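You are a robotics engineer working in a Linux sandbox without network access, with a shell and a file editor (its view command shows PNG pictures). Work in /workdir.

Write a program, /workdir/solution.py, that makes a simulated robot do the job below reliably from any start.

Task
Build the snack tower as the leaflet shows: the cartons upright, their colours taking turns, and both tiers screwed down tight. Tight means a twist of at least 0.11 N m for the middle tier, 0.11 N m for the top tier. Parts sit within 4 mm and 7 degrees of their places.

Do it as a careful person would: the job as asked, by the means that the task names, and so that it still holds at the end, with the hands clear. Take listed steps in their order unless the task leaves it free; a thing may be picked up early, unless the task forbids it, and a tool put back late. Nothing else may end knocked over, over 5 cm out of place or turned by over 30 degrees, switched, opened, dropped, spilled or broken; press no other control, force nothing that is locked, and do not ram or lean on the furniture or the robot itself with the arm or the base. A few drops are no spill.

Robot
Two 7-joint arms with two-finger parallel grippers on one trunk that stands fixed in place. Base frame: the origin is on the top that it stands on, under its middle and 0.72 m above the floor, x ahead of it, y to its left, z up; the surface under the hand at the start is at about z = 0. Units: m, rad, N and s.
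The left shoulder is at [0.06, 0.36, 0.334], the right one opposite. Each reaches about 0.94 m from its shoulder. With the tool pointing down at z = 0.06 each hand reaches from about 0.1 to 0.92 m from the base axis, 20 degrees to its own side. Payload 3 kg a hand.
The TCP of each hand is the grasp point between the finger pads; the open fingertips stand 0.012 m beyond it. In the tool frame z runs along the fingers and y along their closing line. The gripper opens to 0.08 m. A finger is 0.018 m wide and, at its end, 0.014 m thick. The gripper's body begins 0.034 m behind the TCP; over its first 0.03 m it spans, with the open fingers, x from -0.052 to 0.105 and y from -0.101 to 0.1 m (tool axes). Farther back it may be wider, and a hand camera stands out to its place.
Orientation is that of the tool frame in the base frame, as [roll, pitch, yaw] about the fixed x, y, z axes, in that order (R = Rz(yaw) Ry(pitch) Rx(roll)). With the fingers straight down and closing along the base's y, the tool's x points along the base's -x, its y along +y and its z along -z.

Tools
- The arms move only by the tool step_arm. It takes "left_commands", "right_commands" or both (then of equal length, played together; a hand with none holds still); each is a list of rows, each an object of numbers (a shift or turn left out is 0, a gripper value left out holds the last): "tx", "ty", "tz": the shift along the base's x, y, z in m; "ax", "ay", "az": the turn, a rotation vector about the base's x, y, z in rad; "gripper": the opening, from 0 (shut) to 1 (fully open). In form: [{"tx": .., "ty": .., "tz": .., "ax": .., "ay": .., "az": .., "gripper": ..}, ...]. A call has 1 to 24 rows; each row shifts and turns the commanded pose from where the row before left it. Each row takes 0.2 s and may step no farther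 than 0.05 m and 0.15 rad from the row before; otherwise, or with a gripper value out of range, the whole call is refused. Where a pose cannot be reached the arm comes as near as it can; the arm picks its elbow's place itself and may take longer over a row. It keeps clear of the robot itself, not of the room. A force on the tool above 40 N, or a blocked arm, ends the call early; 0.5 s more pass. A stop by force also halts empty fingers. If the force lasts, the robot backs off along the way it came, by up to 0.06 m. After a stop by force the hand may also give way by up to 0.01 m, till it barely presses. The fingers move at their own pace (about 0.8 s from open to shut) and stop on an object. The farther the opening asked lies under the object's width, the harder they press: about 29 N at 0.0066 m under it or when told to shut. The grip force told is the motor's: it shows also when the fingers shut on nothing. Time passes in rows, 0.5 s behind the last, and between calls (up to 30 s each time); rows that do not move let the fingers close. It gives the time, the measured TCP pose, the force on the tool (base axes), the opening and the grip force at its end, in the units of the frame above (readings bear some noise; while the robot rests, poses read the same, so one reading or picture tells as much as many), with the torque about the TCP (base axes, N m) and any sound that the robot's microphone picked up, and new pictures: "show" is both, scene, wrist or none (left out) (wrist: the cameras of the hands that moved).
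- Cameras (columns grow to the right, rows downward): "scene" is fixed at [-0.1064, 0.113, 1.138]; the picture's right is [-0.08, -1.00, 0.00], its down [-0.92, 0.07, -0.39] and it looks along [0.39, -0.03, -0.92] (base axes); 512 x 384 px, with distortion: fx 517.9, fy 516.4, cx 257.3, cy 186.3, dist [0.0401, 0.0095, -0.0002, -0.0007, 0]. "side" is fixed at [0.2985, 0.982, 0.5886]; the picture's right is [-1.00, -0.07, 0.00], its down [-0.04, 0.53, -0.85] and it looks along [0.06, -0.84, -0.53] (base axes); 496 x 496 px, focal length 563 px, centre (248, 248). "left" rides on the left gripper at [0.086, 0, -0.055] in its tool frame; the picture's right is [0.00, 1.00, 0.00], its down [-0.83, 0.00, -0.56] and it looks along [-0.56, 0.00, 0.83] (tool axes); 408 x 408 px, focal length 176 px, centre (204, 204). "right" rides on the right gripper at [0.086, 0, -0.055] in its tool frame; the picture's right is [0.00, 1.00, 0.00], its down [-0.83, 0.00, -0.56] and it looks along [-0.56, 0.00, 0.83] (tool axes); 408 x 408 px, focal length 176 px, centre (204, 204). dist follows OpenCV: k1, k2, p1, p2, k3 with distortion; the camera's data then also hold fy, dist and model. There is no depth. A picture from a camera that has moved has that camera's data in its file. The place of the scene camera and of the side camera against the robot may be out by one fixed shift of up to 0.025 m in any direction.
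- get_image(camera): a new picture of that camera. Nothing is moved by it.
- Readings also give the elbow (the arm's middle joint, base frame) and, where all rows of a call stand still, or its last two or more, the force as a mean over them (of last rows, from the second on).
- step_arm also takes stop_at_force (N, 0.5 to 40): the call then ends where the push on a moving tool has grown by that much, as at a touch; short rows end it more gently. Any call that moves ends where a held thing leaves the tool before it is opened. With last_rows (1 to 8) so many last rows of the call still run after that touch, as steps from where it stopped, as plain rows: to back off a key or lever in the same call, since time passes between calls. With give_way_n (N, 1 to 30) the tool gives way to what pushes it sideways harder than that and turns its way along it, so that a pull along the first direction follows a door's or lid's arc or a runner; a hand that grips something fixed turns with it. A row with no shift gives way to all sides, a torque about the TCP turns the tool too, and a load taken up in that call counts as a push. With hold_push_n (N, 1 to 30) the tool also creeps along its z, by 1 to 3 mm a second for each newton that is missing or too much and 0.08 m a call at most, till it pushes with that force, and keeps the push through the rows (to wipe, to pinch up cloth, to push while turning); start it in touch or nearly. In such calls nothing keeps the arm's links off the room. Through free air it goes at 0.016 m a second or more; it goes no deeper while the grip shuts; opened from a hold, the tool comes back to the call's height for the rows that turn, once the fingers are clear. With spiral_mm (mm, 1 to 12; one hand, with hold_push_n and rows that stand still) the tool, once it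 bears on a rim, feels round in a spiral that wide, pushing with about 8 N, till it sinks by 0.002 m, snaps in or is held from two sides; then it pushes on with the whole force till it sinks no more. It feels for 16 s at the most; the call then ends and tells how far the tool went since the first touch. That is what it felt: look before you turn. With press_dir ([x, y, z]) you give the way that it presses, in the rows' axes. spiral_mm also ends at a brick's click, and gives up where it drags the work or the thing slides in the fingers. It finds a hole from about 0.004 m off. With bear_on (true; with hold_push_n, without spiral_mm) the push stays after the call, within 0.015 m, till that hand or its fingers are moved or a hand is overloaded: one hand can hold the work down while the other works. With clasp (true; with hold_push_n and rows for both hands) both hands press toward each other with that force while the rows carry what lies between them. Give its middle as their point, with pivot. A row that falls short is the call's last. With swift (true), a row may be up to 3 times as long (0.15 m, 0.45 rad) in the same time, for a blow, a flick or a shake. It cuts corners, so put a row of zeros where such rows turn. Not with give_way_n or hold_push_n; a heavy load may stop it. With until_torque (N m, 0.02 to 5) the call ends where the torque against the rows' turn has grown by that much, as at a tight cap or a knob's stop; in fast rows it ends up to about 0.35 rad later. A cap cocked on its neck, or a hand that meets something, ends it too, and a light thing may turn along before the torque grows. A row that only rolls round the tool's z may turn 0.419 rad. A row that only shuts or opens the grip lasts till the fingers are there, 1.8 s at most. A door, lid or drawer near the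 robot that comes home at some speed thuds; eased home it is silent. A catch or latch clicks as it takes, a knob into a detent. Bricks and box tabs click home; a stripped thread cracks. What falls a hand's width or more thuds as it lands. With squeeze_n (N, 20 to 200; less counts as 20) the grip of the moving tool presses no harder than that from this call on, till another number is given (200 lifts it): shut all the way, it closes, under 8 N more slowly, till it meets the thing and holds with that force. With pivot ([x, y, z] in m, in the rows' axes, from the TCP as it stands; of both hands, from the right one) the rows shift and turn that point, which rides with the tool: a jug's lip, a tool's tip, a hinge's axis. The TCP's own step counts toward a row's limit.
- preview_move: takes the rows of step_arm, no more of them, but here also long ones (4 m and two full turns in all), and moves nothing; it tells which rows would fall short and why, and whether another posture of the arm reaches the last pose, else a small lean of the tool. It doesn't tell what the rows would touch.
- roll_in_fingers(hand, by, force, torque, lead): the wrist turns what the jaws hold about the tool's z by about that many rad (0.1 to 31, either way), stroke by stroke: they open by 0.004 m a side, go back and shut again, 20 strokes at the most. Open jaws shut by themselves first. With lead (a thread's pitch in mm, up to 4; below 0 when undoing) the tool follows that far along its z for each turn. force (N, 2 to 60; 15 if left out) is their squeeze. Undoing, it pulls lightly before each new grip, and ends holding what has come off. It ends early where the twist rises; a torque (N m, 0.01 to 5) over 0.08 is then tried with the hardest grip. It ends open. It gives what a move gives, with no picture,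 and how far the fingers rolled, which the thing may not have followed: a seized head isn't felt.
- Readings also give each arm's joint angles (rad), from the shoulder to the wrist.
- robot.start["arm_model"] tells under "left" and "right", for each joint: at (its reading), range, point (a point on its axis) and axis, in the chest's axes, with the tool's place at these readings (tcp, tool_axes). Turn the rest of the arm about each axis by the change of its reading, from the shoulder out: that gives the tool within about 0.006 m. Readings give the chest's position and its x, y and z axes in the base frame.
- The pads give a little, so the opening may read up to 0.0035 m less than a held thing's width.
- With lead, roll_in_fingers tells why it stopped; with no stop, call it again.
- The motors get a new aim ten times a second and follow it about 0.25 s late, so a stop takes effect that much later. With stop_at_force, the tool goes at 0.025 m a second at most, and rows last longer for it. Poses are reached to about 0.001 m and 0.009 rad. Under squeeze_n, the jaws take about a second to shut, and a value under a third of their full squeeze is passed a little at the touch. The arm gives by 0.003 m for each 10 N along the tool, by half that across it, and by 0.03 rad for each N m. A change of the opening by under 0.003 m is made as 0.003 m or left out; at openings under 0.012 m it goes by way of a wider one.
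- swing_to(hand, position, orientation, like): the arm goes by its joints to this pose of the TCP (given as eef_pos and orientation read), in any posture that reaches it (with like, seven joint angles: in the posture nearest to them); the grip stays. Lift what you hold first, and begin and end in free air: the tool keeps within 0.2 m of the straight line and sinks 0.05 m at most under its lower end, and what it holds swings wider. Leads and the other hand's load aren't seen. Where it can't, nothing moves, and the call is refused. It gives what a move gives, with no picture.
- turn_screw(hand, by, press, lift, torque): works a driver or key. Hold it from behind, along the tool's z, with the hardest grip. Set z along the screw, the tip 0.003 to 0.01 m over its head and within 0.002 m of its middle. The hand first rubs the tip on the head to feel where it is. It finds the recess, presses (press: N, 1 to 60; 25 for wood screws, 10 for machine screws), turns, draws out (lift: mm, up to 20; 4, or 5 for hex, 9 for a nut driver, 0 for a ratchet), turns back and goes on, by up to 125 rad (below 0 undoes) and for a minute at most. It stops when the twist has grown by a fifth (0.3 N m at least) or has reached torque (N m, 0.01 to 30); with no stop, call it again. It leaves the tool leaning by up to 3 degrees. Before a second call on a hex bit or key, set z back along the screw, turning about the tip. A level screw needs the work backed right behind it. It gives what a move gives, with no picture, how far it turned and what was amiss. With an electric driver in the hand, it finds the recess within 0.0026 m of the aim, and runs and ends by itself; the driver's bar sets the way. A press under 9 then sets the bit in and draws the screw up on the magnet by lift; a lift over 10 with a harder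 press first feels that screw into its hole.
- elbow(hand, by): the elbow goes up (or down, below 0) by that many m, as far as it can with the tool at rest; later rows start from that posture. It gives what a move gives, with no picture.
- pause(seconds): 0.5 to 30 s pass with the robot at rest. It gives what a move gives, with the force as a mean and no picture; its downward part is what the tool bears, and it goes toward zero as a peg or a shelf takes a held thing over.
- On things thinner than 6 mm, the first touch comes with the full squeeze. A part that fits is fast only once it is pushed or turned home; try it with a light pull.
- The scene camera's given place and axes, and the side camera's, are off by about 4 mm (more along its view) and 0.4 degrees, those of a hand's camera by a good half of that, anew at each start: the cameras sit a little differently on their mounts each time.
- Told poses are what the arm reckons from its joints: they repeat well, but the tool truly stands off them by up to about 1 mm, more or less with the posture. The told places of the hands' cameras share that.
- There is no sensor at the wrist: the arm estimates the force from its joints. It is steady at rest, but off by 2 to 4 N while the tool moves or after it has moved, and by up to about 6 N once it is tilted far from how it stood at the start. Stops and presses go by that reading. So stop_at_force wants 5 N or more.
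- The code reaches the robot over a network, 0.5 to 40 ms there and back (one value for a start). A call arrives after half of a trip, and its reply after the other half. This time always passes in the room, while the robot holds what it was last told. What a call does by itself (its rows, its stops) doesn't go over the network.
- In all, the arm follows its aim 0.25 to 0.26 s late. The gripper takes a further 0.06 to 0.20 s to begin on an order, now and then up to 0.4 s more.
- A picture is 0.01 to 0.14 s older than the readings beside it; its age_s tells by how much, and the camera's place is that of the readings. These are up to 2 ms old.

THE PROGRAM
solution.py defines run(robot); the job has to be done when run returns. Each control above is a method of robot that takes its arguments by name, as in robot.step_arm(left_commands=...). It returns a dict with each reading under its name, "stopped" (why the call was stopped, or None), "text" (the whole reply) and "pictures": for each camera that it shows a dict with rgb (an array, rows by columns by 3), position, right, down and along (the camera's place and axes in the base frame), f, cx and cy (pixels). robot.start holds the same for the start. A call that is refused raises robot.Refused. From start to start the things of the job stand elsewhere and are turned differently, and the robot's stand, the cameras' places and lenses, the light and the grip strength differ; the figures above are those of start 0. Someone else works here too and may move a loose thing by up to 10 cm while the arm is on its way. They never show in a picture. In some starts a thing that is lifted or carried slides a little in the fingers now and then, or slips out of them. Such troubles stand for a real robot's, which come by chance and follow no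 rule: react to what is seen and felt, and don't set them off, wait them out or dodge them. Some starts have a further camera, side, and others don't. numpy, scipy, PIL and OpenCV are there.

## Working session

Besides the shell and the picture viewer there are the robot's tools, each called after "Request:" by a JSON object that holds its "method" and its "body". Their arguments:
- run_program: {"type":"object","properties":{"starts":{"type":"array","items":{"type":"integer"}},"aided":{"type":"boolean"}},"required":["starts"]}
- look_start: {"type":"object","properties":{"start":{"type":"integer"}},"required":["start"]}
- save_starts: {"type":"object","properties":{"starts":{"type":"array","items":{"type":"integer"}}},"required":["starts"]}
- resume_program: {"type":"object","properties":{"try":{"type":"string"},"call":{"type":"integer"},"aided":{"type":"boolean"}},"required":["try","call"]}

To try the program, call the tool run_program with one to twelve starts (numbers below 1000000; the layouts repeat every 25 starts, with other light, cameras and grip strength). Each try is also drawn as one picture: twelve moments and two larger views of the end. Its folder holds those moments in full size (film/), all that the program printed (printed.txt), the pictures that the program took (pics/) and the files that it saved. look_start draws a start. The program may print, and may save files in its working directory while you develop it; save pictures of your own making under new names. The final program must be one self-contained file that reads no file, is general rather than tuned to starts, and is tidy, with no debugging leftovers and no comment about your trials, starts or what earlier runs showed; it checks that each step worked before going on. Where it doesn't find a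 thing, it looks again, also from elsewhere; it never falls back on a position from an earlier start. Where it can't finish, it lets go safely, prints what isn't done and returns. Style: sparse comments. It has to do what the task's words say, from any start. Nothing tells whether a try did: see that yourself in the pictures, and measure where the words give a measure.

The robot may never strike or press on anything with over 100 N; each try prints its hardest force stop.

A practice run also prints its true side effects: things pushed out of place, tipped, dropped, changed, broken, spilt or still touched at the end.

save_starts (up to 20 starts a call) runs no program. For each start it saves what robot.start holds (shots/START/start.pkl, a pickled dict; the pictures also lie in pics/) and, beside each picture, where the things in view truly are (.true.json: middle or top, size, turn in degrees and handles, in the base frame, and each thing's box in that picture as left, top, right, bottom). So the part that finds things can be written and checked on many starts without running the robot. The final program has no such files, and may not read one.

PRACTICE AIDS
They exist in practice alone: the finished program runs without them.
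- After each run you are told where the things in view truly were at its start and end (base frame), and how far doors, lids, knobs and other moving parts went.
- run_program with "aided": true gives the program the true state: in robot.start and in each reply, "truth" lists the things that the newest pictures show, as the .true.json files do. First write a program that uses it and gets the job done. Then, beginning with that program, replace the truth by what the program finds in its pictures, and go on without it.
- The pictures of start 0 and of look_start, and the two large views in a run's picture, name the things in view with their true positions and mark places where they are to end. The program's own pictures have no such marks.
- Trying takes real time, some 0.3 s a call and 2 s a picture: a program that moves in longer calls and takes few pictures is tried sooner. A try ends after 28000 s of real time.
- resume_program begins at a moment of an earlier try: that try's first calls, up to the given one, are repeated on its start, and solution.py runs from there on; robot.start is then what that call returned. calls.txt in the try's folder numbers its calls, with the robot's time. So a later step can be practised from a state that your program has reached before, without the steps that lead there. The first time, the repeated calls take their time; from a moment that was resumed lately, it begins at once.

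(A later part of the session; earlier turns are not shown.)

```bash
cd /workdir; python build.py; python -m black --version; python -m pyflakes --version; python -m pycodestyle --version; python --version; awk '{n=length($0)} n>120{a++} n>130{b++} n>110{c++} END{print c,a,b}' solution.py; cat src/s1_geom.py src/s3_vision.py
```

```text
2596 lines
Python 3.13.15
169 66 11
"""Builds the snack tower: big cartons, hoop, middle tier, small cartons, top tier, lollipops."""
import contextlib
import copy
import itertools
from collections import namedtuple

import cv2
import numpy as np
from scipy import ndimage
from scipy.spatial.transform import Rotation

# ---------------------------------------------------------------- geometry

DEG = np.pi / 180
UP = np.array([0.0, 0.0, 1.0])
DOWN = np.diag([-1.0, 1.0, -1.0, 1.0])


def turn(axis, angle):
    angle = np.asarray(angle, float)
    i, j = (axis + 1) % 3, (axis + 2) % 3
    T = np.zeros(angle.shape + (4, 4))
    T[..., axis, axis] = T[..., 3, 3] = 1
    T[..., i, i] = T[..., j, j] = np.cos(angle)
    T[..., j, i] = np.sin(angle)
    T[..., i, j] = -T[..., j, i]
    return T


def rx(angle):
    return turn(0, angle)


def ry(angle):
    return turn(1, angle)


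def rz(angle):
    return turn(2, angle)


def at(x=0.0, y=0.0, z=0.0):
    p = np.stack(np.broadcast_arrays(x, y, z), -1)
    T = np.zeros(p.shape[:-1] + (4, 4)) + np.eye(4)
    T[..., :3, 3] = p
    return T


def pos(T):
    return T[..., :3, 3]


def axes(T):
    return T[..., :3, :3]


def placed(T, p):
    T = T.copy()
    T[..., :3, 3] = p
    return T


def inv(T):
    return np.linalg.inv(T)


def apply(T, points):
    return points @ axes(T).swapaxes(-1, -2) + pos(T)[..., None, :]


def norm(v):
    return np.sqrt(np.einsum('...i,...i', v, v))


def unit(v):
    return v / np.maximum(norm(v), 1e-12)[..., None]


def dot(a, b):
    return np.einsum('...i,...i', a, b)


def cross(a, b):
    return a[..., [1, 2, 0]] * b[..., [2, 0, 1]] - a[..., [2, 0, 1]] * b[..., [1, 2, 0]]


def offset(goal, start):
    """Shift and rotation vector, in base axes, from one pose to another."""
    spin = Rotation.from_matrix(axes(goal) @ axes(start).swapaxes(-1, -2)).as_rotvec()
    return np.concatenate([pos(goal) - pos(start), spin], -1)


def differ(a, b, shift, spin):
    way = offset(a, b)
    return norm(way[:3]) > shift or norm(way[3:]) > spin


def nudged(T, step):
    out = placed(T, pos(T) + step[:3])
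    out[:3, :3] = Rotation.from_rotvec(step[3:]).as_matrix() @ axes(T)
    return out


def heading(T):
    return np.arctan2(T[..., 1, 0], T[..., 0, 0])


def pointing(T):
    return np.arctan2(T[..., 1, 2], T[..., 0, 2])


def lean(T):
    return np.arccos(np.clip(T[..., 2, 2], -1, 1))


def raised(T, by):
    return at(z=by) @ T


def level(T):
    return at(*pos(T)) @ rz(heading(T))


def mesh(*ranges):
    return [g.ravel() for g in np.meshgrid(*ranges, indexing='ij')]


# A solid is a box or a z-cylinder with these half sizes, grown by a radius.
SOLID = np.dtype([('T', float, (4, 4)), ('half', float, 3), ('round', bool), ('grow', float), ('paint', 'U6')])


def box(T, size, paint=''):
    T = T.reshape(-1, 4, 4)
    s = np.zeros(len(T), SOLID)
    s['T'], s['half'], s['paint'] = T, np.array(size) / 2, paint
    return s


def block(x, y, z, paint=''):
    return box(at(np.mean(x), np.mean(y), np.mean(z)), (np.ptp(x), np.ptp(y), np.ptp(z)), paint)


def drum(radius, low, high, paint='', T=np.eye(4)):
    s = box(T @ at(z=(low + high) / 2), (2 * radius, 2 * radius, high - low), paint)
    s['round'] = True
    return s


def ball(centre, radius, paint=''):
    s = box(at(*centre), (0, 0, 0), paint)
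    s['grow'] = radius
    return s


def join(*solids):
    return np.concatenate(solids, -1) if solids else np.zeros(0, SOLID)


def moved(solids, T):
    out = np.broadcast_to(solids, T.shape[:-2] + solids.shape[-1:]).copy()
    out['T'] = T[..., None, :, :] @ solids['T']
    return out


def grown(solids, by):
    out = solids.copy()
    out['grow'] += by
    return out


def nearest_in(s, points):
    R, half = axes(s['T']), s['half']
    p = ((points - pos(s['T']))[:, None] @ R)[:, 0]
    q = np.clip(p, -half, half)
    scale = np.minimum(1, half[:, 0] / np.maximum(norm(p[:, :2]), 1e-9))
    q[:, :2] = np.where(s['round'][:, None], p[:, :2] * scale[:, None], q[:, :2])
    return (R @ q[..., None])[..., 0] + pos(s['T'])


def extent(s, directions):
    local, half = np.abs(directions @ axes(s['T'])), s['half'][:, None]
    flat = np.where(s['round'][:, None], half[..., 0] * norm(local[..., :2]), dot(local[..., :2], half[..., :2]))
    return flat + local[..., 2] * half[..., 2] + s['grow'][:, None]


def gaps(a, b):
    """Lower bounds on the distances of pairs of solids, by separating axes."""
    p = pos(a['T'])
    for _ in range(2):
        q = nearest_in(b, p)
        p = nearest_in(a, q)
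    u, v = axes(a['T']).swapaxes(1, 2), axes(b['T']).swapaxes(1, 2)
    crossed = cross(u[:, :, None], v[:, None]).reshape(-1, 9, 3)
    n = unit(np.concatenate([u, v, crossed, (p - q)[:, None], (p - nearest_in(b, p))[:, None]], 1) + 1e-9 * UP)
    return (np.abs(dot(n, (pos(a['T']) - pos(b['T']))[:, None])) - extent(a, n) - extent(b, n)).max(1)


def clearance(bodies, others, limit=0.02):
    """For each row of solids, its least distance to the others, up to a limit."""
    out = np.full(len(bodies), float(limit))
    flat = bodies.ravel()
    if len(flat) == 0 or len(others) == 0:
        return out
    centres, radii = pos(flat['T']), norm(flat['half']) + flat['grow']
    spans, middles = extent(others, np.eye(3)[None]) + limit, pos(others['T'])
    low, high = (centres - radii[:, None]).min(0), (centres + radii[:, None]).max(0)
    own = extent(flat, np.eye(3)[None])
    pairs = [(np.flatnonzero((np.abs(centres - middles[k]) < own + spans[k]).all(1)), k)
             for k in np.flatnonzero(((middles + spans > low) & (middles - spans < high)).all(1))]
    if not any(len(i) for i, _ in pairs):
        return out
    i, k = np.concatenate([i for i, _ in pairs]), np.concatenate([np.full(len(i), k) for i, k in pairs])
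    row = i // bodies.shape[1]
    apart = norm(centres[i] - nearest_in(others[k], centres[i])) - others['grow'][k]
    np.minimum.at(out, row, apart - (flat['half'].min(1) + flat['grow'])[i])
    unsure = (apart - radii[i] < out[row] - 1e-9) & (out[row] > -0.004)
    if unsure.any():
        np.minimum.at(out, row[unsure], gaps(flat[i[unsure]], others[k[unsure]]))
    return out


def ray_spans(origin, directions, s):
    """Where rays (rows) enter and leave solids (columns); entry > exit is a miss."""
    R, half = axes(s['T']), s['half'] + s['grow'][:, None]
    o = ((origin - pos(s['T']))[:, None] @ R)[:, 0]
    d = (directions @ R).swapaxes(0, 1) + 1e-12
    a, b = (-half - o) / d, (half - o) / d
    enter, leave = np.minimum(a, b).max(2), np.maximum(a, b).min(2)
    is_ball = ~s['half'].any(1)
    curved = s['round'] | is_ball
    keep = np.stack([curved, curved, is_ball], 1)[curved]
    o, d = o[curved] * keep, d[:, curved] * keep
    middle = -dot(o, d) / dot(d, d)
    square = middle ** 2 - (dot(o, o) - half[curved, 0] ** 2) / dot(d, d)
    root = np.sign(square) * np.sqrt(np.abs(square))
    enter[:, curved] = np.maximum(enter[:, curved], middle - root)
    leave[:, curved] = np.minimum(leave[:, curved], middle + root)
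    return enter, leave


# ---------------------------------------------------------------- measuring in pictures

# Weights on log red, green and blue whose sum is higher on a paint than beside it.
TONES = {'red': (2.4, -2.0, -0.4), 'teal': (-2.4, 1.6, 0.8), 'pink': (1.2, -3.6, 2.4), 'yellow': (0, 2.6, -2.4),
         'purple': (0, -3.0, 3.0), 'orange': (3.2, -2.4, -0.8), 'brown': (0, -3.0, 0), 'beige': (-0.4, 0, 3.6),
         'white': (0, 0, 2.6), 'wood': (4.0, 0, -3.0), 'paper': (1.5, 1.5, 0), 'wall': (3.0, 0, -2.0),
         'plain': (0, 0, 0)}
BODY_ROW = 342
MOUNT = at(0.0856, 0, -0.0546) @ ry(-34.22 * DEG) @ rz(np.pi / 2)


def lookup(image, pixels):
    flat = pixels.reshape(-1, 2).astype(np.float32)
    padded = np.resize(flat, (-(-len(flat) // 512), 512, 2))
    values = cv2.remap(image, padded, None, cv2.INTER_LINEAR, borderMode=cv2.BORDER_CONSTANT)
    return values.reshape((-1,) + image.shape[2:])[:len(flat)].reshape(pixels.shape[:-1] + image.shape[2:])


class View:
    """A hand camera's picture, with what of the robot stood in its way."""

    def __init__(self, picture, blockers, skew=np.eye(4)):
        rgb = np.asarray(picture['rgb'], np.float32)
        pale = (np.ptp(rgb, axis=2) < 0.16 * rgb.max(2)) & (rgb.max(2) < 245)
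        cast = rgb[pale].mean(0) if pale.sum() > 300 else np.ones(3, np.float32)
        self.rgb = rgb * np.clip(cast.mean() / cast, 0.95, 1.05)
        told = at(*picture['position'])
        told[:3, :3] = Rotation.from_matrix(np.array([picture[k] for k in ('right', 'down', 'along')]).T).as_matrix()
        self.T, self.tool = told @ skew, told @ inv(MOUNT)
        self.f, self.centre = picture['f'], np.array([picture['cx'], picture['cy']]) - 0.5
        self.blockers, self.last_row = blockers, BODY_ROW

    def project(self, points):
        local = (points - pos(self.T)) @ axes(self.T)
        depth = np.maximum(local[..., 2], 1e-4)
        return local[..., :2] * (self.f / depth)[..., None] + self.centre, depth

    def shows(self, pixels, margin=3):
        return ((pixels > margin) & (pixels < np.array([self.rgb.shape[1] - 1, self.last_row]) - margin)).all(-1)


def open_edges(view, shape, T, others, most=160):
    """The edge samples of a posed shape that a view shows."""
    e, R, eye = shape.edges, axes(T).T, pos(view.T)
    p = apply(T, e['p'])
    facing_a, facing_b = dot(e['a'] @ R, unit(p - eye)), dot(e['b'] @ R, unit(p - eye))
    inner = (facing_a < -0.12) & (facing_b < -0.12)
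    index = np.flatnonzero((inner | (facing_a * facing_b <= 0)) & view.shows(view.project(p)[0]))
    index = index[np.linspace(0, len(index) - 1, min(len(index), most)).astype(int)]
    e, p, inner = e[index], p[index], inner[index]
    tangent = e['tangent'] @ R
    ray = p - eye - tangent * dot(p - eye, tangent)[:, None]
    normal = unit(cross(tangent, ray))
    normal[dot(normal, (e['a'] + e['b']) @ R) < 0] *= -1
    k = np.minimum(e['radius'] / np.maximum(norm(ray), 1e-6), 1)[:, None]
    normal = normal * np.sqrt(1 - k * k) - k * unit(ray)
    p = p + normal * e['radius'][:, None]
    pixel, depth = view.project(p)

    sight = unit(pos(T) - eye)
    others = join(others, view.blockers)
    others = others[norm(cross(pos(others['T']) - eye, sight)) < norm(others['half']) + others['grow'] + shape.radius]
    solids = join(moved(shape.solids, T), others)
    enter, leave = ray_spans(eye, p + normal * 0.0002 - eye, solids)
    hit = (enter < leave) & (leave > 0)
    hit[np.arange(len(e)), e['owner']] = False
    paint = shape.solids['paint'][e['owner']]
    behind = np.where(hit, enter, 9).argmin(1)
    alike = hit.any(1) & (solids['paint'][behind] == paint)
    clear = ~(hit & (enter < 1 - 0.002 / depth[:, None])).any(1) & view.shows(pixel) & (k[:, 0] < 0.9)
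    flat = (normal @ axes(view.T))[:, :2]
    found = dict(index=index, p=p, normal=normal, pixel=pixel, across=unit(flat), paint=paint, rim=~inner,
                 plain=inner | alike | (paint == 'plain'), gain=view.f / depth / np.maximum(norm(flat), 1e-6))
    return {name: value[clear] for name, value in found.items()}


def match_edges(view, e, window):
    """How many pixels outward of each sample the picture's edge lies, and how clear it is."""
    if not len(e['p']):
        return np.zeros(0), np.zeros(0)
    steps = np.arange(-np.ceil(window) - 2, np.ceil(window) + 2.1, 0.5)
    line = e['pixel'][:, None] + steps[:, None] * e['across'][:, None]
    beside = (e['across'][:, ::-1] * (0.7, -0.7))[:, None]
    strip = np.clip(np.stack([line - beside, line, line + beside]), 0, view.rgb.shape[1] - 1)
    rgb = lookup(view.rgb, strip).mean(0)
    logs = np.log(rgb + 10)
    jump = logs[:, :-6] - logs[:, 6:]
    slope = norm(rgb[:, 2:-4] - rgb[:, 4:-2])
    tone = np.array([TONES[paint] for paint in e['paint']])
    strength = np.tanh(np.where(e['plain'][:, None], 2.0 * norm(jump), dot(jump, tone[:, None])))
    before, here, after = slope[:, :-2], slope[:, 1:-1], slope[:, 2:]
    steps, strength = steps[4:-4], strength[:, 1:-1] * ((here >= before) & (here > after))
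    strength = strength * (here > 0.7 * ndimage.maximum_filter1d(here * (strength > 0.2), 7, axis=1))
    best = np.arange(len(rgb)), (strength * np.exp(-0.5 * (steps / window) ** 2)).argmax(1)
    bend = np.minimum(before[best] - 2 * here[best] + after[best], -1e-6)
    shift = steps[best[1]] + 0.25 * np.clip((before[best] - after[best]) / bend, -1, 1)
    return shift, np.clip((strength[best] - 0.15) / 0.45, 0, 1)


def spread_of(shift, spin):
    return np.diag(1 / np.concatenate([np.broadcast_to(shift, 3), np.broadcast_to(spin, 3)]) ** 2)


LOOSE = spread_of(0.02, 0.4)


def fit_pose(shape, T, views, others, windows=(4, 2.5, 1.5), prior=None, weight=LOOSE):
    """Moves a pose till the shape's edges lie on those in the views; also gives the share that do."""
    prior = T if prior is None else prior
    quality, n = 0.0, 6 + len(views)
    # One more unknown for each view: how much blur and shade swell the outline.
    stiffness = np.eye(n) / 0.2 ** 2
    stiffness[:6, :6] = weight
    for window in windows:
        rows = [(np.zeros((0, n)), [], [], [], [])]
        for view, column in zip(views, np.eye(len(views))):
            e = open_edges(view, shape, T, others, most=max(90, 420 // len(views)))
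            shift, clear = match_edges(view, e, window)
            J = e['gain'][:, None] * np.hstack([e['normal'], cross(e['p'] - pos(T), e['normal'])])
            trust = clear * np.where(e['plain'], 0.5, 1) * min(1, 50 / max(len(shift), 1)) / 0.5 ** 2
            rows.append((np.hstack([J, np.outer(e['rim'], column)]), shift, trust, clear, np.where(e['plain'], 0.25, 1)))
        J, shift, trust, clear, share = (np.concatenate(column) for column in zip(*rows))
        if len(shift) < 8:
            return T, 0.0
        pull, step = np.r_[offset(prior, T), np.zeros(len(views))], np.zeros(n)
        for scale in window * np.array([1.0, 0.6, 0.45, 0.35, 0.35]):
            w = trust / (1 + ((shift - J @ step) / scale) ** 2) ** 1.5
            step = np.linalg.solve(J.T @ (J * w[:, None]) + stiffness, J.T @ (w * shift) + stiffness @ pull)
        T = nudged(T, step[:6])
        quality = float((share * clear * np.exp(-0.5 * ((shift - J @ step) / 0.8) ** 2)).sum() / (share.sum() + 4))
    return T, quality


def outline_share(shape, T, view, others):
    """The share of a posed shape's outline, by its length in a view, that lies on edges of any colour."""
    e = open_edges(view, shape, T, others, 420)
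    ends = view.project(e['p'] + 0.003 * shape.edges['tangent'][e['index']] @ axes(T).T)[0]
    length = norm(ends - e['pixel']) * np.where(e['plain'], 0.25, 1)
    matches = [match_edges(view, {**e, 'plain': e['plain'] | plain}, 1.5) for plain in (False, True)]
    return length @ np.max([clear * np.exp(-0.5 * shift ** 2) for shift, clear in matches], 0) / (length.sum() + 100)


def camera_skew(pictures, width):
    """How a hand camera sits off its told place, from where it sees its own fingers."""
    views = [View(picture, join()) for picture in pictures]
    for view in views:
        view.T, view.last_row = MOUNT, view.rgb.shape[0]
    fingers = finger_shape(width, inv(MOUNT))
    e = open_edges(views[0], fingers, MOUNT, join())
    shifts = np.stack(mesh(*[np.arange(-0.009, 0.0091, 0.001)] * 3), 1)
    pixels = views[0].project(e['p'] + shifts[:, None])[0]
    tone = np.log(np.median([view.rgb[..., 2] for view in views], 0) + 10)
    steps = np.tanh(2 * (lookup(tone, pixels - 1.5 * e['across']) - lookup(tone, pixels + 1.5 * e['across'])))
    T = at(*shifts[steps.sum(1).argmax()]) @ MOUNT
    T, quality = fit_pose(fingers, T, views, join(), (2.5, 1.5, 1), MOUNT, spread_of(0.003, 0.0012))
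    return inv(T) @ MOUNT if quality > 0.3 else np.eye(4)


def camera_twist(things, views):
    """The turn of a hand camera about its TCP, which the fingers can't show, that makes its views agree."""
    H, g = np.eye(3) / 0.004 ** 2, np.zeros(3)
    for thing in things:
        others = join(*[other.solids for other in things if other is not thing])
        A, b = np.zeros((9, 9)), np.zeros(9)
        for view in views:
            e = open_edges(view, thing.shape, thing.T, others, 60)
            shift, clear = match_edges(view, e, 2)
            twist = -cross(e['p'] - pos(view.tool), e['normal']) @ axes(view.tool)
            J = e['gain'][:, None] * np.hstack([e['normal'], cross(e['p'] - pos(thing.T), e['normal']), twist])
            w = 2 * clear / (1 + shift ** 2) ** 1.5
            A, b = A + J.T @ (J * w[:, None]), b + J.T @ (w * shift)
        K = A[6:, :6] @ inv(A[:6, :6] + LOOSE)
        H, g = H + A[6:, 6:] - K @ A[:6, 6:], g + b[6:] - K @ b[:6]
    return nudged(np.eye(4), np.r_[0, 0, 0, np.linalg.solve(H, g)])
python3.13: No module named black
python3.13: No module named pyflakes
python3.13: No module named pycodestyle
```

```bash
cd /workdir && cat src/s4_find.py
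```

```text
# ---------------------------------------------------------------- finding things

CELL = 0.003
GRID_X, GRID_Y = np.arange(0.0, 0.72, CELL), np.arange(-0.78, 0.80, CELL)
LEVEL = spread_of((0.02, 0.02, 0.0004), (0.003, 0.003, 0.4))
NEARLY_LEVEL = spread_of((0.02, 0.02, 0.003), (0.04, 0.04, 0.4))
HUES = {'red': (-10, 14, 0.42), 'pink': (-55, -10, 0.25), 'teal': (130, 197, 0.27), 'yellow': (36, 60, 0.56),
        'orange': (4, 26, 0.56), 'purple': (250, 296, 0.3)}


class Thing:
    def __init__(self, kind, T, quality=1.0, views=()):
        self.kind, self.shape, self.T, self.quality = kind, SHAPES[kind], T, quality
        self.views, self.doubted, self.seated, self.tight = list(views), False, False, kind not in TIERS
        self.right_way_up, self.turned, self.times_set_aside, self.false_alarms = 0.0, 0.0, 0, 0

    @property
    def solids(self):
        return moved(self.shape.solids, self.T)

    def lose(self, shift=(0, 0, 0)):
        """Marks it as one that has to be found afresh, about so far from where it was."""
        self.T, self.doubted, self.views, self.right_way_up = at(*shift) @ self.T, True, [], 0.0


def solids_of(things):
    return join(*[thing.solids for thing in things])


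def edge_count(view, thing, others):
    return len(open_edges(view, thing.shape, thing.T, others, len(thing.shape.edges))['p'])


def quality_at(shape, T, view, others):
    return fit_pose(shape, T, [view], others, (4, 2), weight=spread_of(0.001, 0.03))[1]


def blocked(eye, points, solids, share=0.99):
    enter, leave = ray_spans(eye, points - eye, solids)
    return ((enter < leave) & (leave > 0) & (enter < share)).any(1)


def hidden(view, points, solids):
    return blocked(pos(view.T), points, join(solids, view.blockers))


def best_views(views, point, count, solids=join()):
    """The views that show a point largest."""
    sizes = []
    for view in views:
        pixel, depth = view.project(point[None])
        sizes.append(1 / depth[0] if view.shows(pixel)[0] and not hidden(view, point[None], solids)[0] else 0)
    sizes = np.array(sizes) / [norm(pos(view.T) - point) for view in views]
    return [views[k] for k in np.argsort(-sizes)[:count] if sizes[k] > 0]


def cover(view, solids):
    """A mask of the pixels that solids take up."""
    mask = np.zeros(view.rgb.shape[:2], np.uint8)
    n = sphere_points(40)
    for s in solids:
        corner = np.sign(n) if not s['round'] else np.c_[unit(n[:, :2]), np.sign(n[:, 2])]
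        pixels, depth = view.project(apply(s['T'], corner * s['half'] + n * s['grow'] * 1.06))
        if (depth > 0.02).sum() > 3:
            cv2.fillConvexPoly(mask, cv2.convexHull(np.round(pixels[depth > 0.02]).astype(np.int32)), 1)
    return mask > 0


def unblocked(view):
    mask = ~cover(view, view.blockers)
    mask[BODY_ROW:] = False
    return mask


def on_plane(view, image, z, xs=GRID_X, ys=GRID_Y):
    """A picture laid on a level plane; zero where it doesn't reach."""
    K = np.array([[view.f, 0, view.centre[0]], [0, view.f, view.centre[1]], [0, 0, 1]])
    plane = np.stack([(0, ys[1] - ys[0], 0), (xs[1] - xs[0], 0, 0), (xs[0], ys[0], z) - pos(view.T)], 1)
    flat = cv2.warpPerspective(image, K @ axes(view.T).T @ plane, (len(ys), len(xs)),
                               flags=cv2.INTER_LINEAR | cv2.WARP_INVERSE_MAP)
    x, y = xs[:, None] - view.T[0, 3], ys - view.T[1, 3]
    flat[(x * x + y * y > 0.42 ** 2) | (x * view.T[0, 2] + y * view.T[1, 2] < (view.T[2, 3] - z) * view.T[2, 2])] = 0
    return flat


def outline_matches(kind, views, others, height, yaws, owners=(0,), count=3, least=(0, -1)):
    """Level poses at which the upper edges of some of a shape's solids show up best."""
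    shape = SHAPES[kind]
    e = shape.edges[np.isin(shape.edges['owner'], owners) & ((shape.edges['a'] + shape.edges['b'])[:, 2] > 0.9)]
    e = e[dot(e['a'], e['p']) > 0] if kind == 'hoop' else e
    e = e[::max(1, len(e) // 48)]
    ways = around(16)[:, :2, 0]
    steps, seen = np.zeros((8, len(GRID_X), len(GRID_Y)), np.float32), 0.7
    for view in views:
        tone = np.log(view.rgb + 10) @ np.float32(TONES[shape.solids['paint'][owners[0]]])
        valid = np.float32(unblocked(view) & ~cover(view, others))
        tone, valid = cv2.split(on_plane(view, np.dstack([tone, valid]), height + e['p'][0, 2]))
        valid = cv2.erode(np.float32(valid > 0.99), np.ones((3, 3)))
        slope = [cv2.Sobel(tone, cv2.CV_32F, 1 - k, k) * valid / 3 for k in (1, 0)]
        steps += np.clip(-np.tensordot(np.float32(ways[:8]), slope, 1), -1, 1)
        seen = seen + valid
    pad = int(shape.radius / CELL) + 2
    steps = np.pad(np.concatenate([steps, -steps]) / seen, ((0, 0), (pad, pad), (pad, pad)))
    scores = np.zeros((len(yaws), len(GRID_X), len(GRID_Y)), np.float32)
    for score, yaw in zip(scores, yaws):
        cells = np.round(apply(rz(yaw), e['p']) / CELL).astype(int) + pad
        for (i, j, _), k in zip(cells, (apply(rz(yaw), e['a'] + e['b'])[:, :2] @ ways.T).argmax(1)):
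            score += steps[k, i:i + len(GRID_X), j:j + len(GRID_Y)]
    scores[:, (GRID_X < least[0])[:, None] | (GRID_Y < least[1])], poses = -1e9, []
    for _ in range(count):
        k, i, j = np.unravel_index(scores.argmax(), scores.shape)
        poses.append(at(GRID_X[i], GRID_Y[j], height) @ rz(yaws[k]))
        scores[:, max(i - 5, 0):i + 6, max(j - 5, 0):j + 6] = -1e9
    return poses


def best_fit(kind, poses, views, others, windows=(4, 2.5, 1.5), weight=LOOSE, count=5):
    things = []
    for T in poses:
        near = views if SHAPES[kind].radius > 0.15 else best_views(views, pos(T), count)
        things.append(Thing(kind, *fit_pose(SHAPES[kind], T, near, others, windows, weight=weight), near))
    return max(things, key=lambda thing: thing.quality)


def mean_tone(views, paint, points, apart_from=join()):
    total, count = 0.0, 1e-6
    for view in views:
        pixels = view.project(points)[0]
        valid = view.shows(pixels) & (lookup(np.float32(cover(view, apart_from)), pixels) == 0)
        total = total + np.log(lookup(view.rgb, pixels) + 10) @ TONES[paint] * valid
        count = count + valid
    return total / count + np.zeros(points.shape[:-1])


def with_best_heading(thing):
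    """The pose turned so that the pockets, holes or bow lie where the views show them."""
    if thing.kind == 'hoop':
        paint, wall = 'purple', thing.solids[:-1]
        marks = np.stack(mesh(np.linspace(-0.024, 0.024, 13), [-0.086, -0.091], [0.011, 0.016]), 1)
    else:
        paint, wall, e = 'brown', join(), thing.shape.edges
        e = e[(thing.shape.solids['paint'][e['owner']] == paint) & ((e['a'] + e['b'])[:, 2] > 0.9)]
        marks = e['p'] - 0.001 * (e['a'] + e['b'])
    poses = thing.T @ around(180)
    scores = mean_tone(thing.views, paint, apply(poses, marks), wall).mean(1)
    return thing.T if thing.kind == 'hoop' and scores.max() < 0.6 else poses[scores.argmax()]


def fit_round(kind, T, views, others, weight):
    thing = Thing(kind, T, views=best_views(views, pos(T), 5))
    for windows in ((4, 2.5), (2.5, 1.5, 1.5)):
        thing = best_fit(kind, [with_best_heading(thing)], views, others, windows, weight)
    return thing


def standing(solids):
    return solids[solids['T'][:, 2, 3] > 0.6 * BOARD]


def find_round(kind, views, others):
    found = []
    for T in outline_matches(kind, views, standing(others), 0 if kind == 'base' else BOARD, [0], range(24 if kind == 'hoop' else 1)):
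        found.append(fit_round(kind, T, views, others, LEVEL if kind == 'base' else NEARLY_LEVEL))
        if found[-1].quality > 0.6:
            break
    return max(found, key=lambda thing: thing.quality)


def find_straight(kind, views, others):
    if kind == 'holder':
        poses = outline_matches(kind, views, standing(others), BOARD, np.arange(-30, 31, 2) * DEG, (1, 2, 3), 8)
        return best_fit(kind, poses, views, others, weight=LEVEL)
    if kind == 'side table':
        poses = outline_matches(kind, views, others, 0, [0], least=(0.25, 0.45))
    else:
        poses = outline_matches(kind, views, others, 0, np.arange(-21, 22, 1.5) * DEG)
    return best_fit(kind, poses, views, others, (9, 5, 2.5), LEVEL)


def find_wall(views, others):
    """How far ahead the dark table top ends."""
    xs, steps, count = np.arange(0.6, 0.85, CELL), 0, 50
    for view in views:
        tone, valid = np.log(view.rgb + 10) @ np.float32(TONES['wall']), np.float32(unblocked(view) & ~cover(view, others))
        tone, valid = cv2.split(on_plane(view, np.dstack([tone, valid]), 0, xs))
        both = np.minimum(valid[4:], valid[:-4]) > 0.99
        steps, count = steps + (np.clip(tone[4:] - tone[:-4], -0.4, 0.4) * both).sum(1), count + both.sum(1)
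    return xs[(steps / count).argmax()]


def paint_masks(view, strictness=1.0):
    hue, saturation, value = cv2.split(cv2.cvtColor(view.rgb, cv2.COLOR_RGB2HSV))
    vivid = value * saturation > 20 * strictness ** 2
    return {paint: vivid & ((hue - low) % 360 < high - low) & (saturation > least * strictness)
            for paint, (low, high, least) in HUES.items()}


def filled(mask, outline=lambda contour: contour):
    mask = cv2.morphologyEx(np.uint8(mask), cv2.MORPH_CLOSE, np.ones((5, 5)))
    for contour in cv2.findContours(mask, cv2.RETR_EXTERNAL, cv2.CHAIN_APPROX_SIMPLE)[0]:
        cv2.fillPoly(mask, [outline(contour)], 1)
    return mask


def paint_volume(paint, views, others, height):
    """On a grid over the table: positive where all views show this paint, negative where one looks through."""
    heights = np.arange(0, height, CELL)
    images, rough = [], 0
    for view in views:
        known = join(grown(others, 0.002), view.blockers)
        masks, new = paint_masks(view), ~cover(view, known[known['paint'] == paint])
        own, faint = filled(masks[paint] & new), filled(paint_masks(view, 0.68)[paint] & new, cv2.convexHull)
        unsure = faint | np.any(list(masks.values()), 0) | cover(view, others[others['paint'] == 'beige'])
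        unsure = cv2.morphologyEx(unsure, cv2.MORPH_CLOSE, np.ones((9, 9))) | cv2.dilate(own, np.ones((5, 5)))
        images.append(np.float32(np.dstack([own, (1 - own) * (1 - 0.9 * unsure) * unblocked(view)])))
        rough = rough + np.array([on_plane(view, images[-1], z, GRID_X[::2], GRID_Y[::2]) for z in heights[3::3]])
    likely = np.argwhere((rough[..., 0] > 1.5) & (rough[..., 0] > 2 * rough[..., 1]))[:, 1:] * 2
    if not len(likely):
        return np.zeros((1, 1, 1), np.float32), np.zeros(3)
    low, high = np.maximum(likely.min(0) - 16, 0), likely.max(0) + 16
    xs, ys = GRID_X[low[0]:high[0]], GRID_Y[low[1]:high[1]]
    votes = np.stack([sum(on_plane(view, image, z, xs, ys) for view, image in zip(views, images)) for z in heights], 2)
    volume = np.maximum((votes[..., 0] - 3 * votes[..., 1] - 0.7) / (votes.sum(-1) + 1), -0.6)
    return volume, np.array([xs[0], ys[0], 0])


def in_volume(volume, corner, points):
    cells = np.round((points - corner) / CELL).astype(int)
    inside = ((cells >= 0) & (cells < volume.shape)).all(-1)
    return np.where(inside, volume[tuple(np.moveaxis(cells * inside[..., None], -1, 0))], -0.6)


def carve(volume, corner, solids):
    cells = np.argwhere(volume > -0.3)
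    points = cells * CELL + corner
    for k in range(len(solids)):
        inside = norm(nearest_in(solids[k:k + 1], points) - points) <= solids['grow'][k] + 1e-9
        volume[tuple(cells[inside].T)] = -0.3


def carton_guesses(size, volume, corner, seed, count=4):
    """Poses near a seed at which a box takes in most of the paint."""
    poses = np.array([rz(yaw) @ ry(tip) @ rz(roll) for tip in np.arange(0, 91, 15) * DEG
                      for yaw in np.linspace(0, 2 * np.pi, int(23 * np.sin(tip)) + 1, endpoint=False)
                      for roll in np.arange(0, 180, 15) * DEG if tip < 1.5 or yaw < 3.1])
    grid = np.stack(mesh([-0.4, 0, 0.4], [-0.33, 0.33], [-0.44, -0.15, 0.15, 0.44]), 1) * size
    moves = np.vstack([np.zeros(3), np.eye(3), -np.eye(3)])
    centres = np.tile(seed, (len(poses), 1))
    first = np.stack(mesh([-0.22, 0, 0.22], [0], np.linspace(-0.36, 0.36, 5)), 1) * size
    for shifts, keep in ((first, 500), (moves * 0.005, 300), (moves * 0.004, 200), (moves * 0.003, 100), (moves * 0.002, 100)):
        tried = centres[:, None] + apply(poses, shifts)
        scores = in_volume(volume, corner, tried[:, :, None] + apply(poses, grid)[:, None]).mean(2)
        rise = np.abs(poses[:, None, 2, :3])
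        scores += 0.06 * (rise.max(2) > 0.99) - np.clip(5 * np.abs(tried[..., 2] - rise @ size / 2 - 0.004), 0.02, 0.08)
        order = np.argsort(-scores.max(1))[:keep]
        poses, centres = poses[order], tried[order, scores[order].argmax(1)]
    guesses = []
    for T, score in zip(placed(poses, centres), scores.max(1)[order]):
        if score > 0 and all(np.abs(np.diag(axes(T).T @ axes(G))).min() < 0.93 or norm(pos(T) - pos(G)) > 0.012
                             for G in guesses[:count]):
            guesses.append(T)
    return guesses[:count]


def lollipop_guesses(head, views, leans, count=3):
    """Poses with the stick along the brightest lines that leave a head."""
    yaw, tip = mesh(np.arange(0, 360, 3) * DEG, leans)
    poses = at(*head) @ rz(yaw) @ ry(tip)
    sticks = apply(poses, -np.linspace(0.026, STICK - 0.004, 8)[:, None] * UP)
    scores = -9.0 * (sticks[:, -1, 2] < -0.005)
    for view in best_views(views, head, 5):
        aside = 0.0045 * unit(cross(poses[:, None, :3, 2], sticks - pos(view.T)))
        left, middle, right = mean_tone([view], 'white', np.stack([sticks - aside, sticks, sticks + aside]))
        scores += np.clip(middle - np.maximum(left, right), 0, 1).mean(1)
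    guesses = []
    for _ in range(count):
        guesses.append(poses[scores.argmax()])
        scores[poses[:, :3, 2] @ guesses[-1][:3, 2] > 0.95] = -1
    return guesses


def fit_lollipop(head, views, others, seats):
    """A lollipop with its head near a point: that rests on something, or else the stick stands in a hole or on the ground."""
    leans = np.array([40, 55, 63, 70, 76, 82, 89, 96, 104]) * DEG
    thing = best_fit('lollipop', lollipop_guesses(head, views, leans), views, others, (5, 3, 2))
    below, above = clearance(moved(thing.shape.solids[:1], raised(thing.T, np.array([-0.006, 0.007]))), others)
    if below > 0.001 and 0.027 < thing.T[2, 3]:
        leans = np.arccos(np.minimum((thing.T[2, 3] - np.linspace(0, 0.012, 5)) / STICK, 1))
        thing = best_fit('lollipop', lollipop_guesses(pos(thing.T), views, leans), views, others, (5, 3, 2))
        thing.quality *= 0.9 if pos(thing.T @ at(z=-STICK))[2] < 0.016 else 0.6
    thing.quality *= 1 if above > -0.002 else 0.6
    seated = [best_fit('lollipop', [T], views, others, (7, 4, 2), spread_of(0.003, 0.04))
              for T in seats if norm(pos(T) - head) < 0.02]
    return max([thing] + seated, key=lambda thing: thing.quality)


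def find_painted(kind, wanted, views, others, height, seats):
    """Up to so many cartons or lollipops of a kind, apart from those among the other solids."""
    volume, corner = paint_volume('orange' if kind == 'lollipop' else kind, views, others, height)
    carve(volume, corner, others[others['paint'] != 'brown'])
    found = []
    for _ in range(wanted + 5):
        smooth = ndimage.uniform_filter(volume, 4 if kind == 'lollipop' else 6, mode='constant')
        if smooth.max() < 0.05 or sum(thing.quality > 0.55 for thing in found) >= wanted:
            break
        seed = np.array(np.unravel_index(smooth.argmax(), smooth.shape)) * CELL + corner - CELL / 2
        taken, known, thing = ball(seed, 0.018), join(others, solids_of(found)), None
        if kind == 'lollipop':
            thing = fit_lollipop(seed, views, known, seats)
        elif guesses := carton_guesses(CARTONS[kind], volume, corner, seed):
            thing = best_fit(kind, guesses, views, known, (5, 3, 2))
        if thing:
            core = thing.shape.solids[0]
            inside = in_volume(volume, corner, apply(thing.T, sphere_points(60) * (0.9 * core['half'] + 0.5 * core['grow'])))
            thing.quality *= np.clip(0.6 + 1.3 * inside.mean(), 0, 1)
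            if thing.quality > 0.3 and clearance(thing.solids[None], solids_of(found))[0] > -0.004:
                found.append(thing)
                taken = join(ball(seed, 0.008), grown(thing.solids, 0.002))
        carve(volume, corner, taken)
    return sorted(found, key=lambda thing: -thing.quality)[:wanted]


def find_hoop(views, others, seats):
    """The hoop lying flat, on its seat, or at any slant along a circle through three spots of its paint."""
    found = [find_round('hoop', views, others)]
    if found[0].quality < 0.6:
        volume, corner = paint_volume('purple', views, others, 0.16)
        spots = np.vstack([np.argwhere(volume > 0.2), np.zeros((1, 3))]) * CELL + corner
        a, b, c = spots[np.random.default_rng(0).integers(len(spots), size=(3, 6000))]
        u, v, n = a - c, b - c, cross(a - c, b - c)
        centres = c + cross(dot(u, u)[:, None] * v - dot(v, v)[:, None] * u, n) / (2 * dot(n, n)[:, None] + 1e-12)
        n = unit(n * np.sign(n[:, 2:]))
        poses = at(*centres.T) @ rz(np.arctan2(n[:, 1], n[:, 0])) @ ry(np.arccos(np.minimum(n[:, 2], 1))) @ at(z=-HOOP_HEIGHT / 2)
        ring = (around(30)[:, None, :3, 0] * HOOP_RADIUS + np.outer([0.2, 0.8], UP) * HOOP_HEIGHT).reshape(-1, 3)
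        scores = in_volume(volume, corner, apply(poses, ring)).mean(1)
        found += [fit_round('hoop', T, views, others, LOOSE) for T in [*seats[:1], *poses[np.argsort(-scores)[:3]]]]
    return max(found, key=lambda thing: thing.quality)


def centre_on_hole(view, hole):
    """Shifts a view so that it shows a hole just where it is taken to be; tells whether it shows one."""
    shifts = np.stack(mesh(*[np.arange(-0.006, 0.0061, 0.00025)] * 2, [0]), 1) @ axes(view.T).T
    inner, outer = (mean_tone([view], 'brown', hole + shifts[:, None] + radius * around(12)[:, :3, 0]) for radius in (0.002, 0.0053))
    contrast = inner.mean(1) - outer.mean(1) - outer.std(1)
    view.T = at(*-shifts[contrast.argmax()]) @ view.T
    return contrast.max() > 0.15


def lollipop_evidence(poses, view, background):
    """How plainly a view shows a pale stick that isn't in its background, and a wrapper, at each of some poses."""
    def sample(image, aside, z):
        points = pos(poses)[:, None] + side[:, None] * np.reshape(aside, (-1, 1)) + poses[:, None, :3, 2] * z[:, None]
        return lookup(image, view.project(points)[0])

    def ridge(image):
        left, a, b, right = (sample(image, aside, np.linspace(-0.025, 0.002 - STICK, 24)).reshape(-1, 6, 4, 3).mean(2)
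                             for aside in (-0.0031, -0.0009, 0.0009, 0.0031))
        return np.sqrt(np.maximum(dot(a - left, b - right), 0)), a.mean(2)

    side, now = unit(cross(poses[:, :3, 2], pos(poses - view.T))), np.log(view.rgb + 30)
    (plain, _), (new, _), pale = ridge(now), ridge(now - np.log(background.rgb + 30)), ridge(view.rgb)[1] > 50
    orange = np.clip(np.log(view.rgb + 10) @ np.float32(TONES['orange']) / 2 - 0.2, 0, 1)
    inner, outer = (sum(sample(orange, sense * r, z).mean(1) for sense in (1, -1))
                    for r, z in ((WRAPPER[:, :2] + way * WRAPPER[:, 2:]).T for way in (-1, 1)))
    return (np.log1p(np.minimum(new, 2 * plain) / 0.03) * pale).mean(1), inner - 1.5 * outer


def fit_held_lollipop(T, views, backgrounds):
    """Its pose near a guess, from views of it and views of the same place without it."""
    def scores(poses):
        unlikely = 0.15 * np.log1p((lean(inv(T) @ poses) / (4 * DEG)) ** 2) + 0.3 * np.log1p((norm(pos(poses - T)) / 0.003) ** 2)
        return sum(sum(lollipop_evidence(poses, *pair)) for pair in zip(views, backgrounds)) - unlikely

    steps, random = np.arange(-50, 51, 1.5) * DEG, np.random.default_rng(0)
    poses = (T @ rx(steps)[:, None] @ ry(steps)).reshape(-1, 4, 4)
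    for spread, keep in ((0.0025, 40), (0.0015, 20), (0.0008, 10), (0.0004, 5), (0.0002, 2)):
        best = poses[np.argsort(-scores(poses))[:keep]]
        x, y, z, a, b = random.normal(0, spread, (5, 3000 // keep, 1))
        near = best @ at(x / 2, y / 2, z - 0.045) @ rx(a / 0.04) @ ry(b / 0.04) @ at(z=0.045)
        poses = np.concatenate([best, near.reshape(-1, 4, 4)])
    best = poses[scores(poses).argmax()]
    return Thing('lollipop', best, np.mean([lollipop_evidence(best[None], *pair)[0] for pair in zip(views, backgrounds)]))


def print_evidence(carton, views, others):
    """Positive where the pale disc of the print lies toward the carton's -z, as on an upright one."""
    size, total = CARTONS[carton.kind], 0.0
    for view in views:
        toward = (pos(view.T) - pos(carton.T)) @ axes(carton.T)
        spots = np.stack(mesh([-0.2, 0, 0.2], [np.sign(toward[1]) / 2], [0.11, 0.16, 0.21, 0.26]), 1) * size
        spots = apply(carton.T, np.vstack([spots, spots * (1, 1, -1)]))
        shown = (view.shows(view.project(spots)[0]) & ~hidden(view, spots, others)).reshape(2, -1).all(0)
        upper, lower = mean_tone([view], carton.kind, spots).reshape(2, -1)
        total += (np.clip(upper - lower, -1, 1) * shown).mean() * max(abs(unit(toward)[1]) - 0.12, 0) * 0.25 / norm(toward)
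    return total
```

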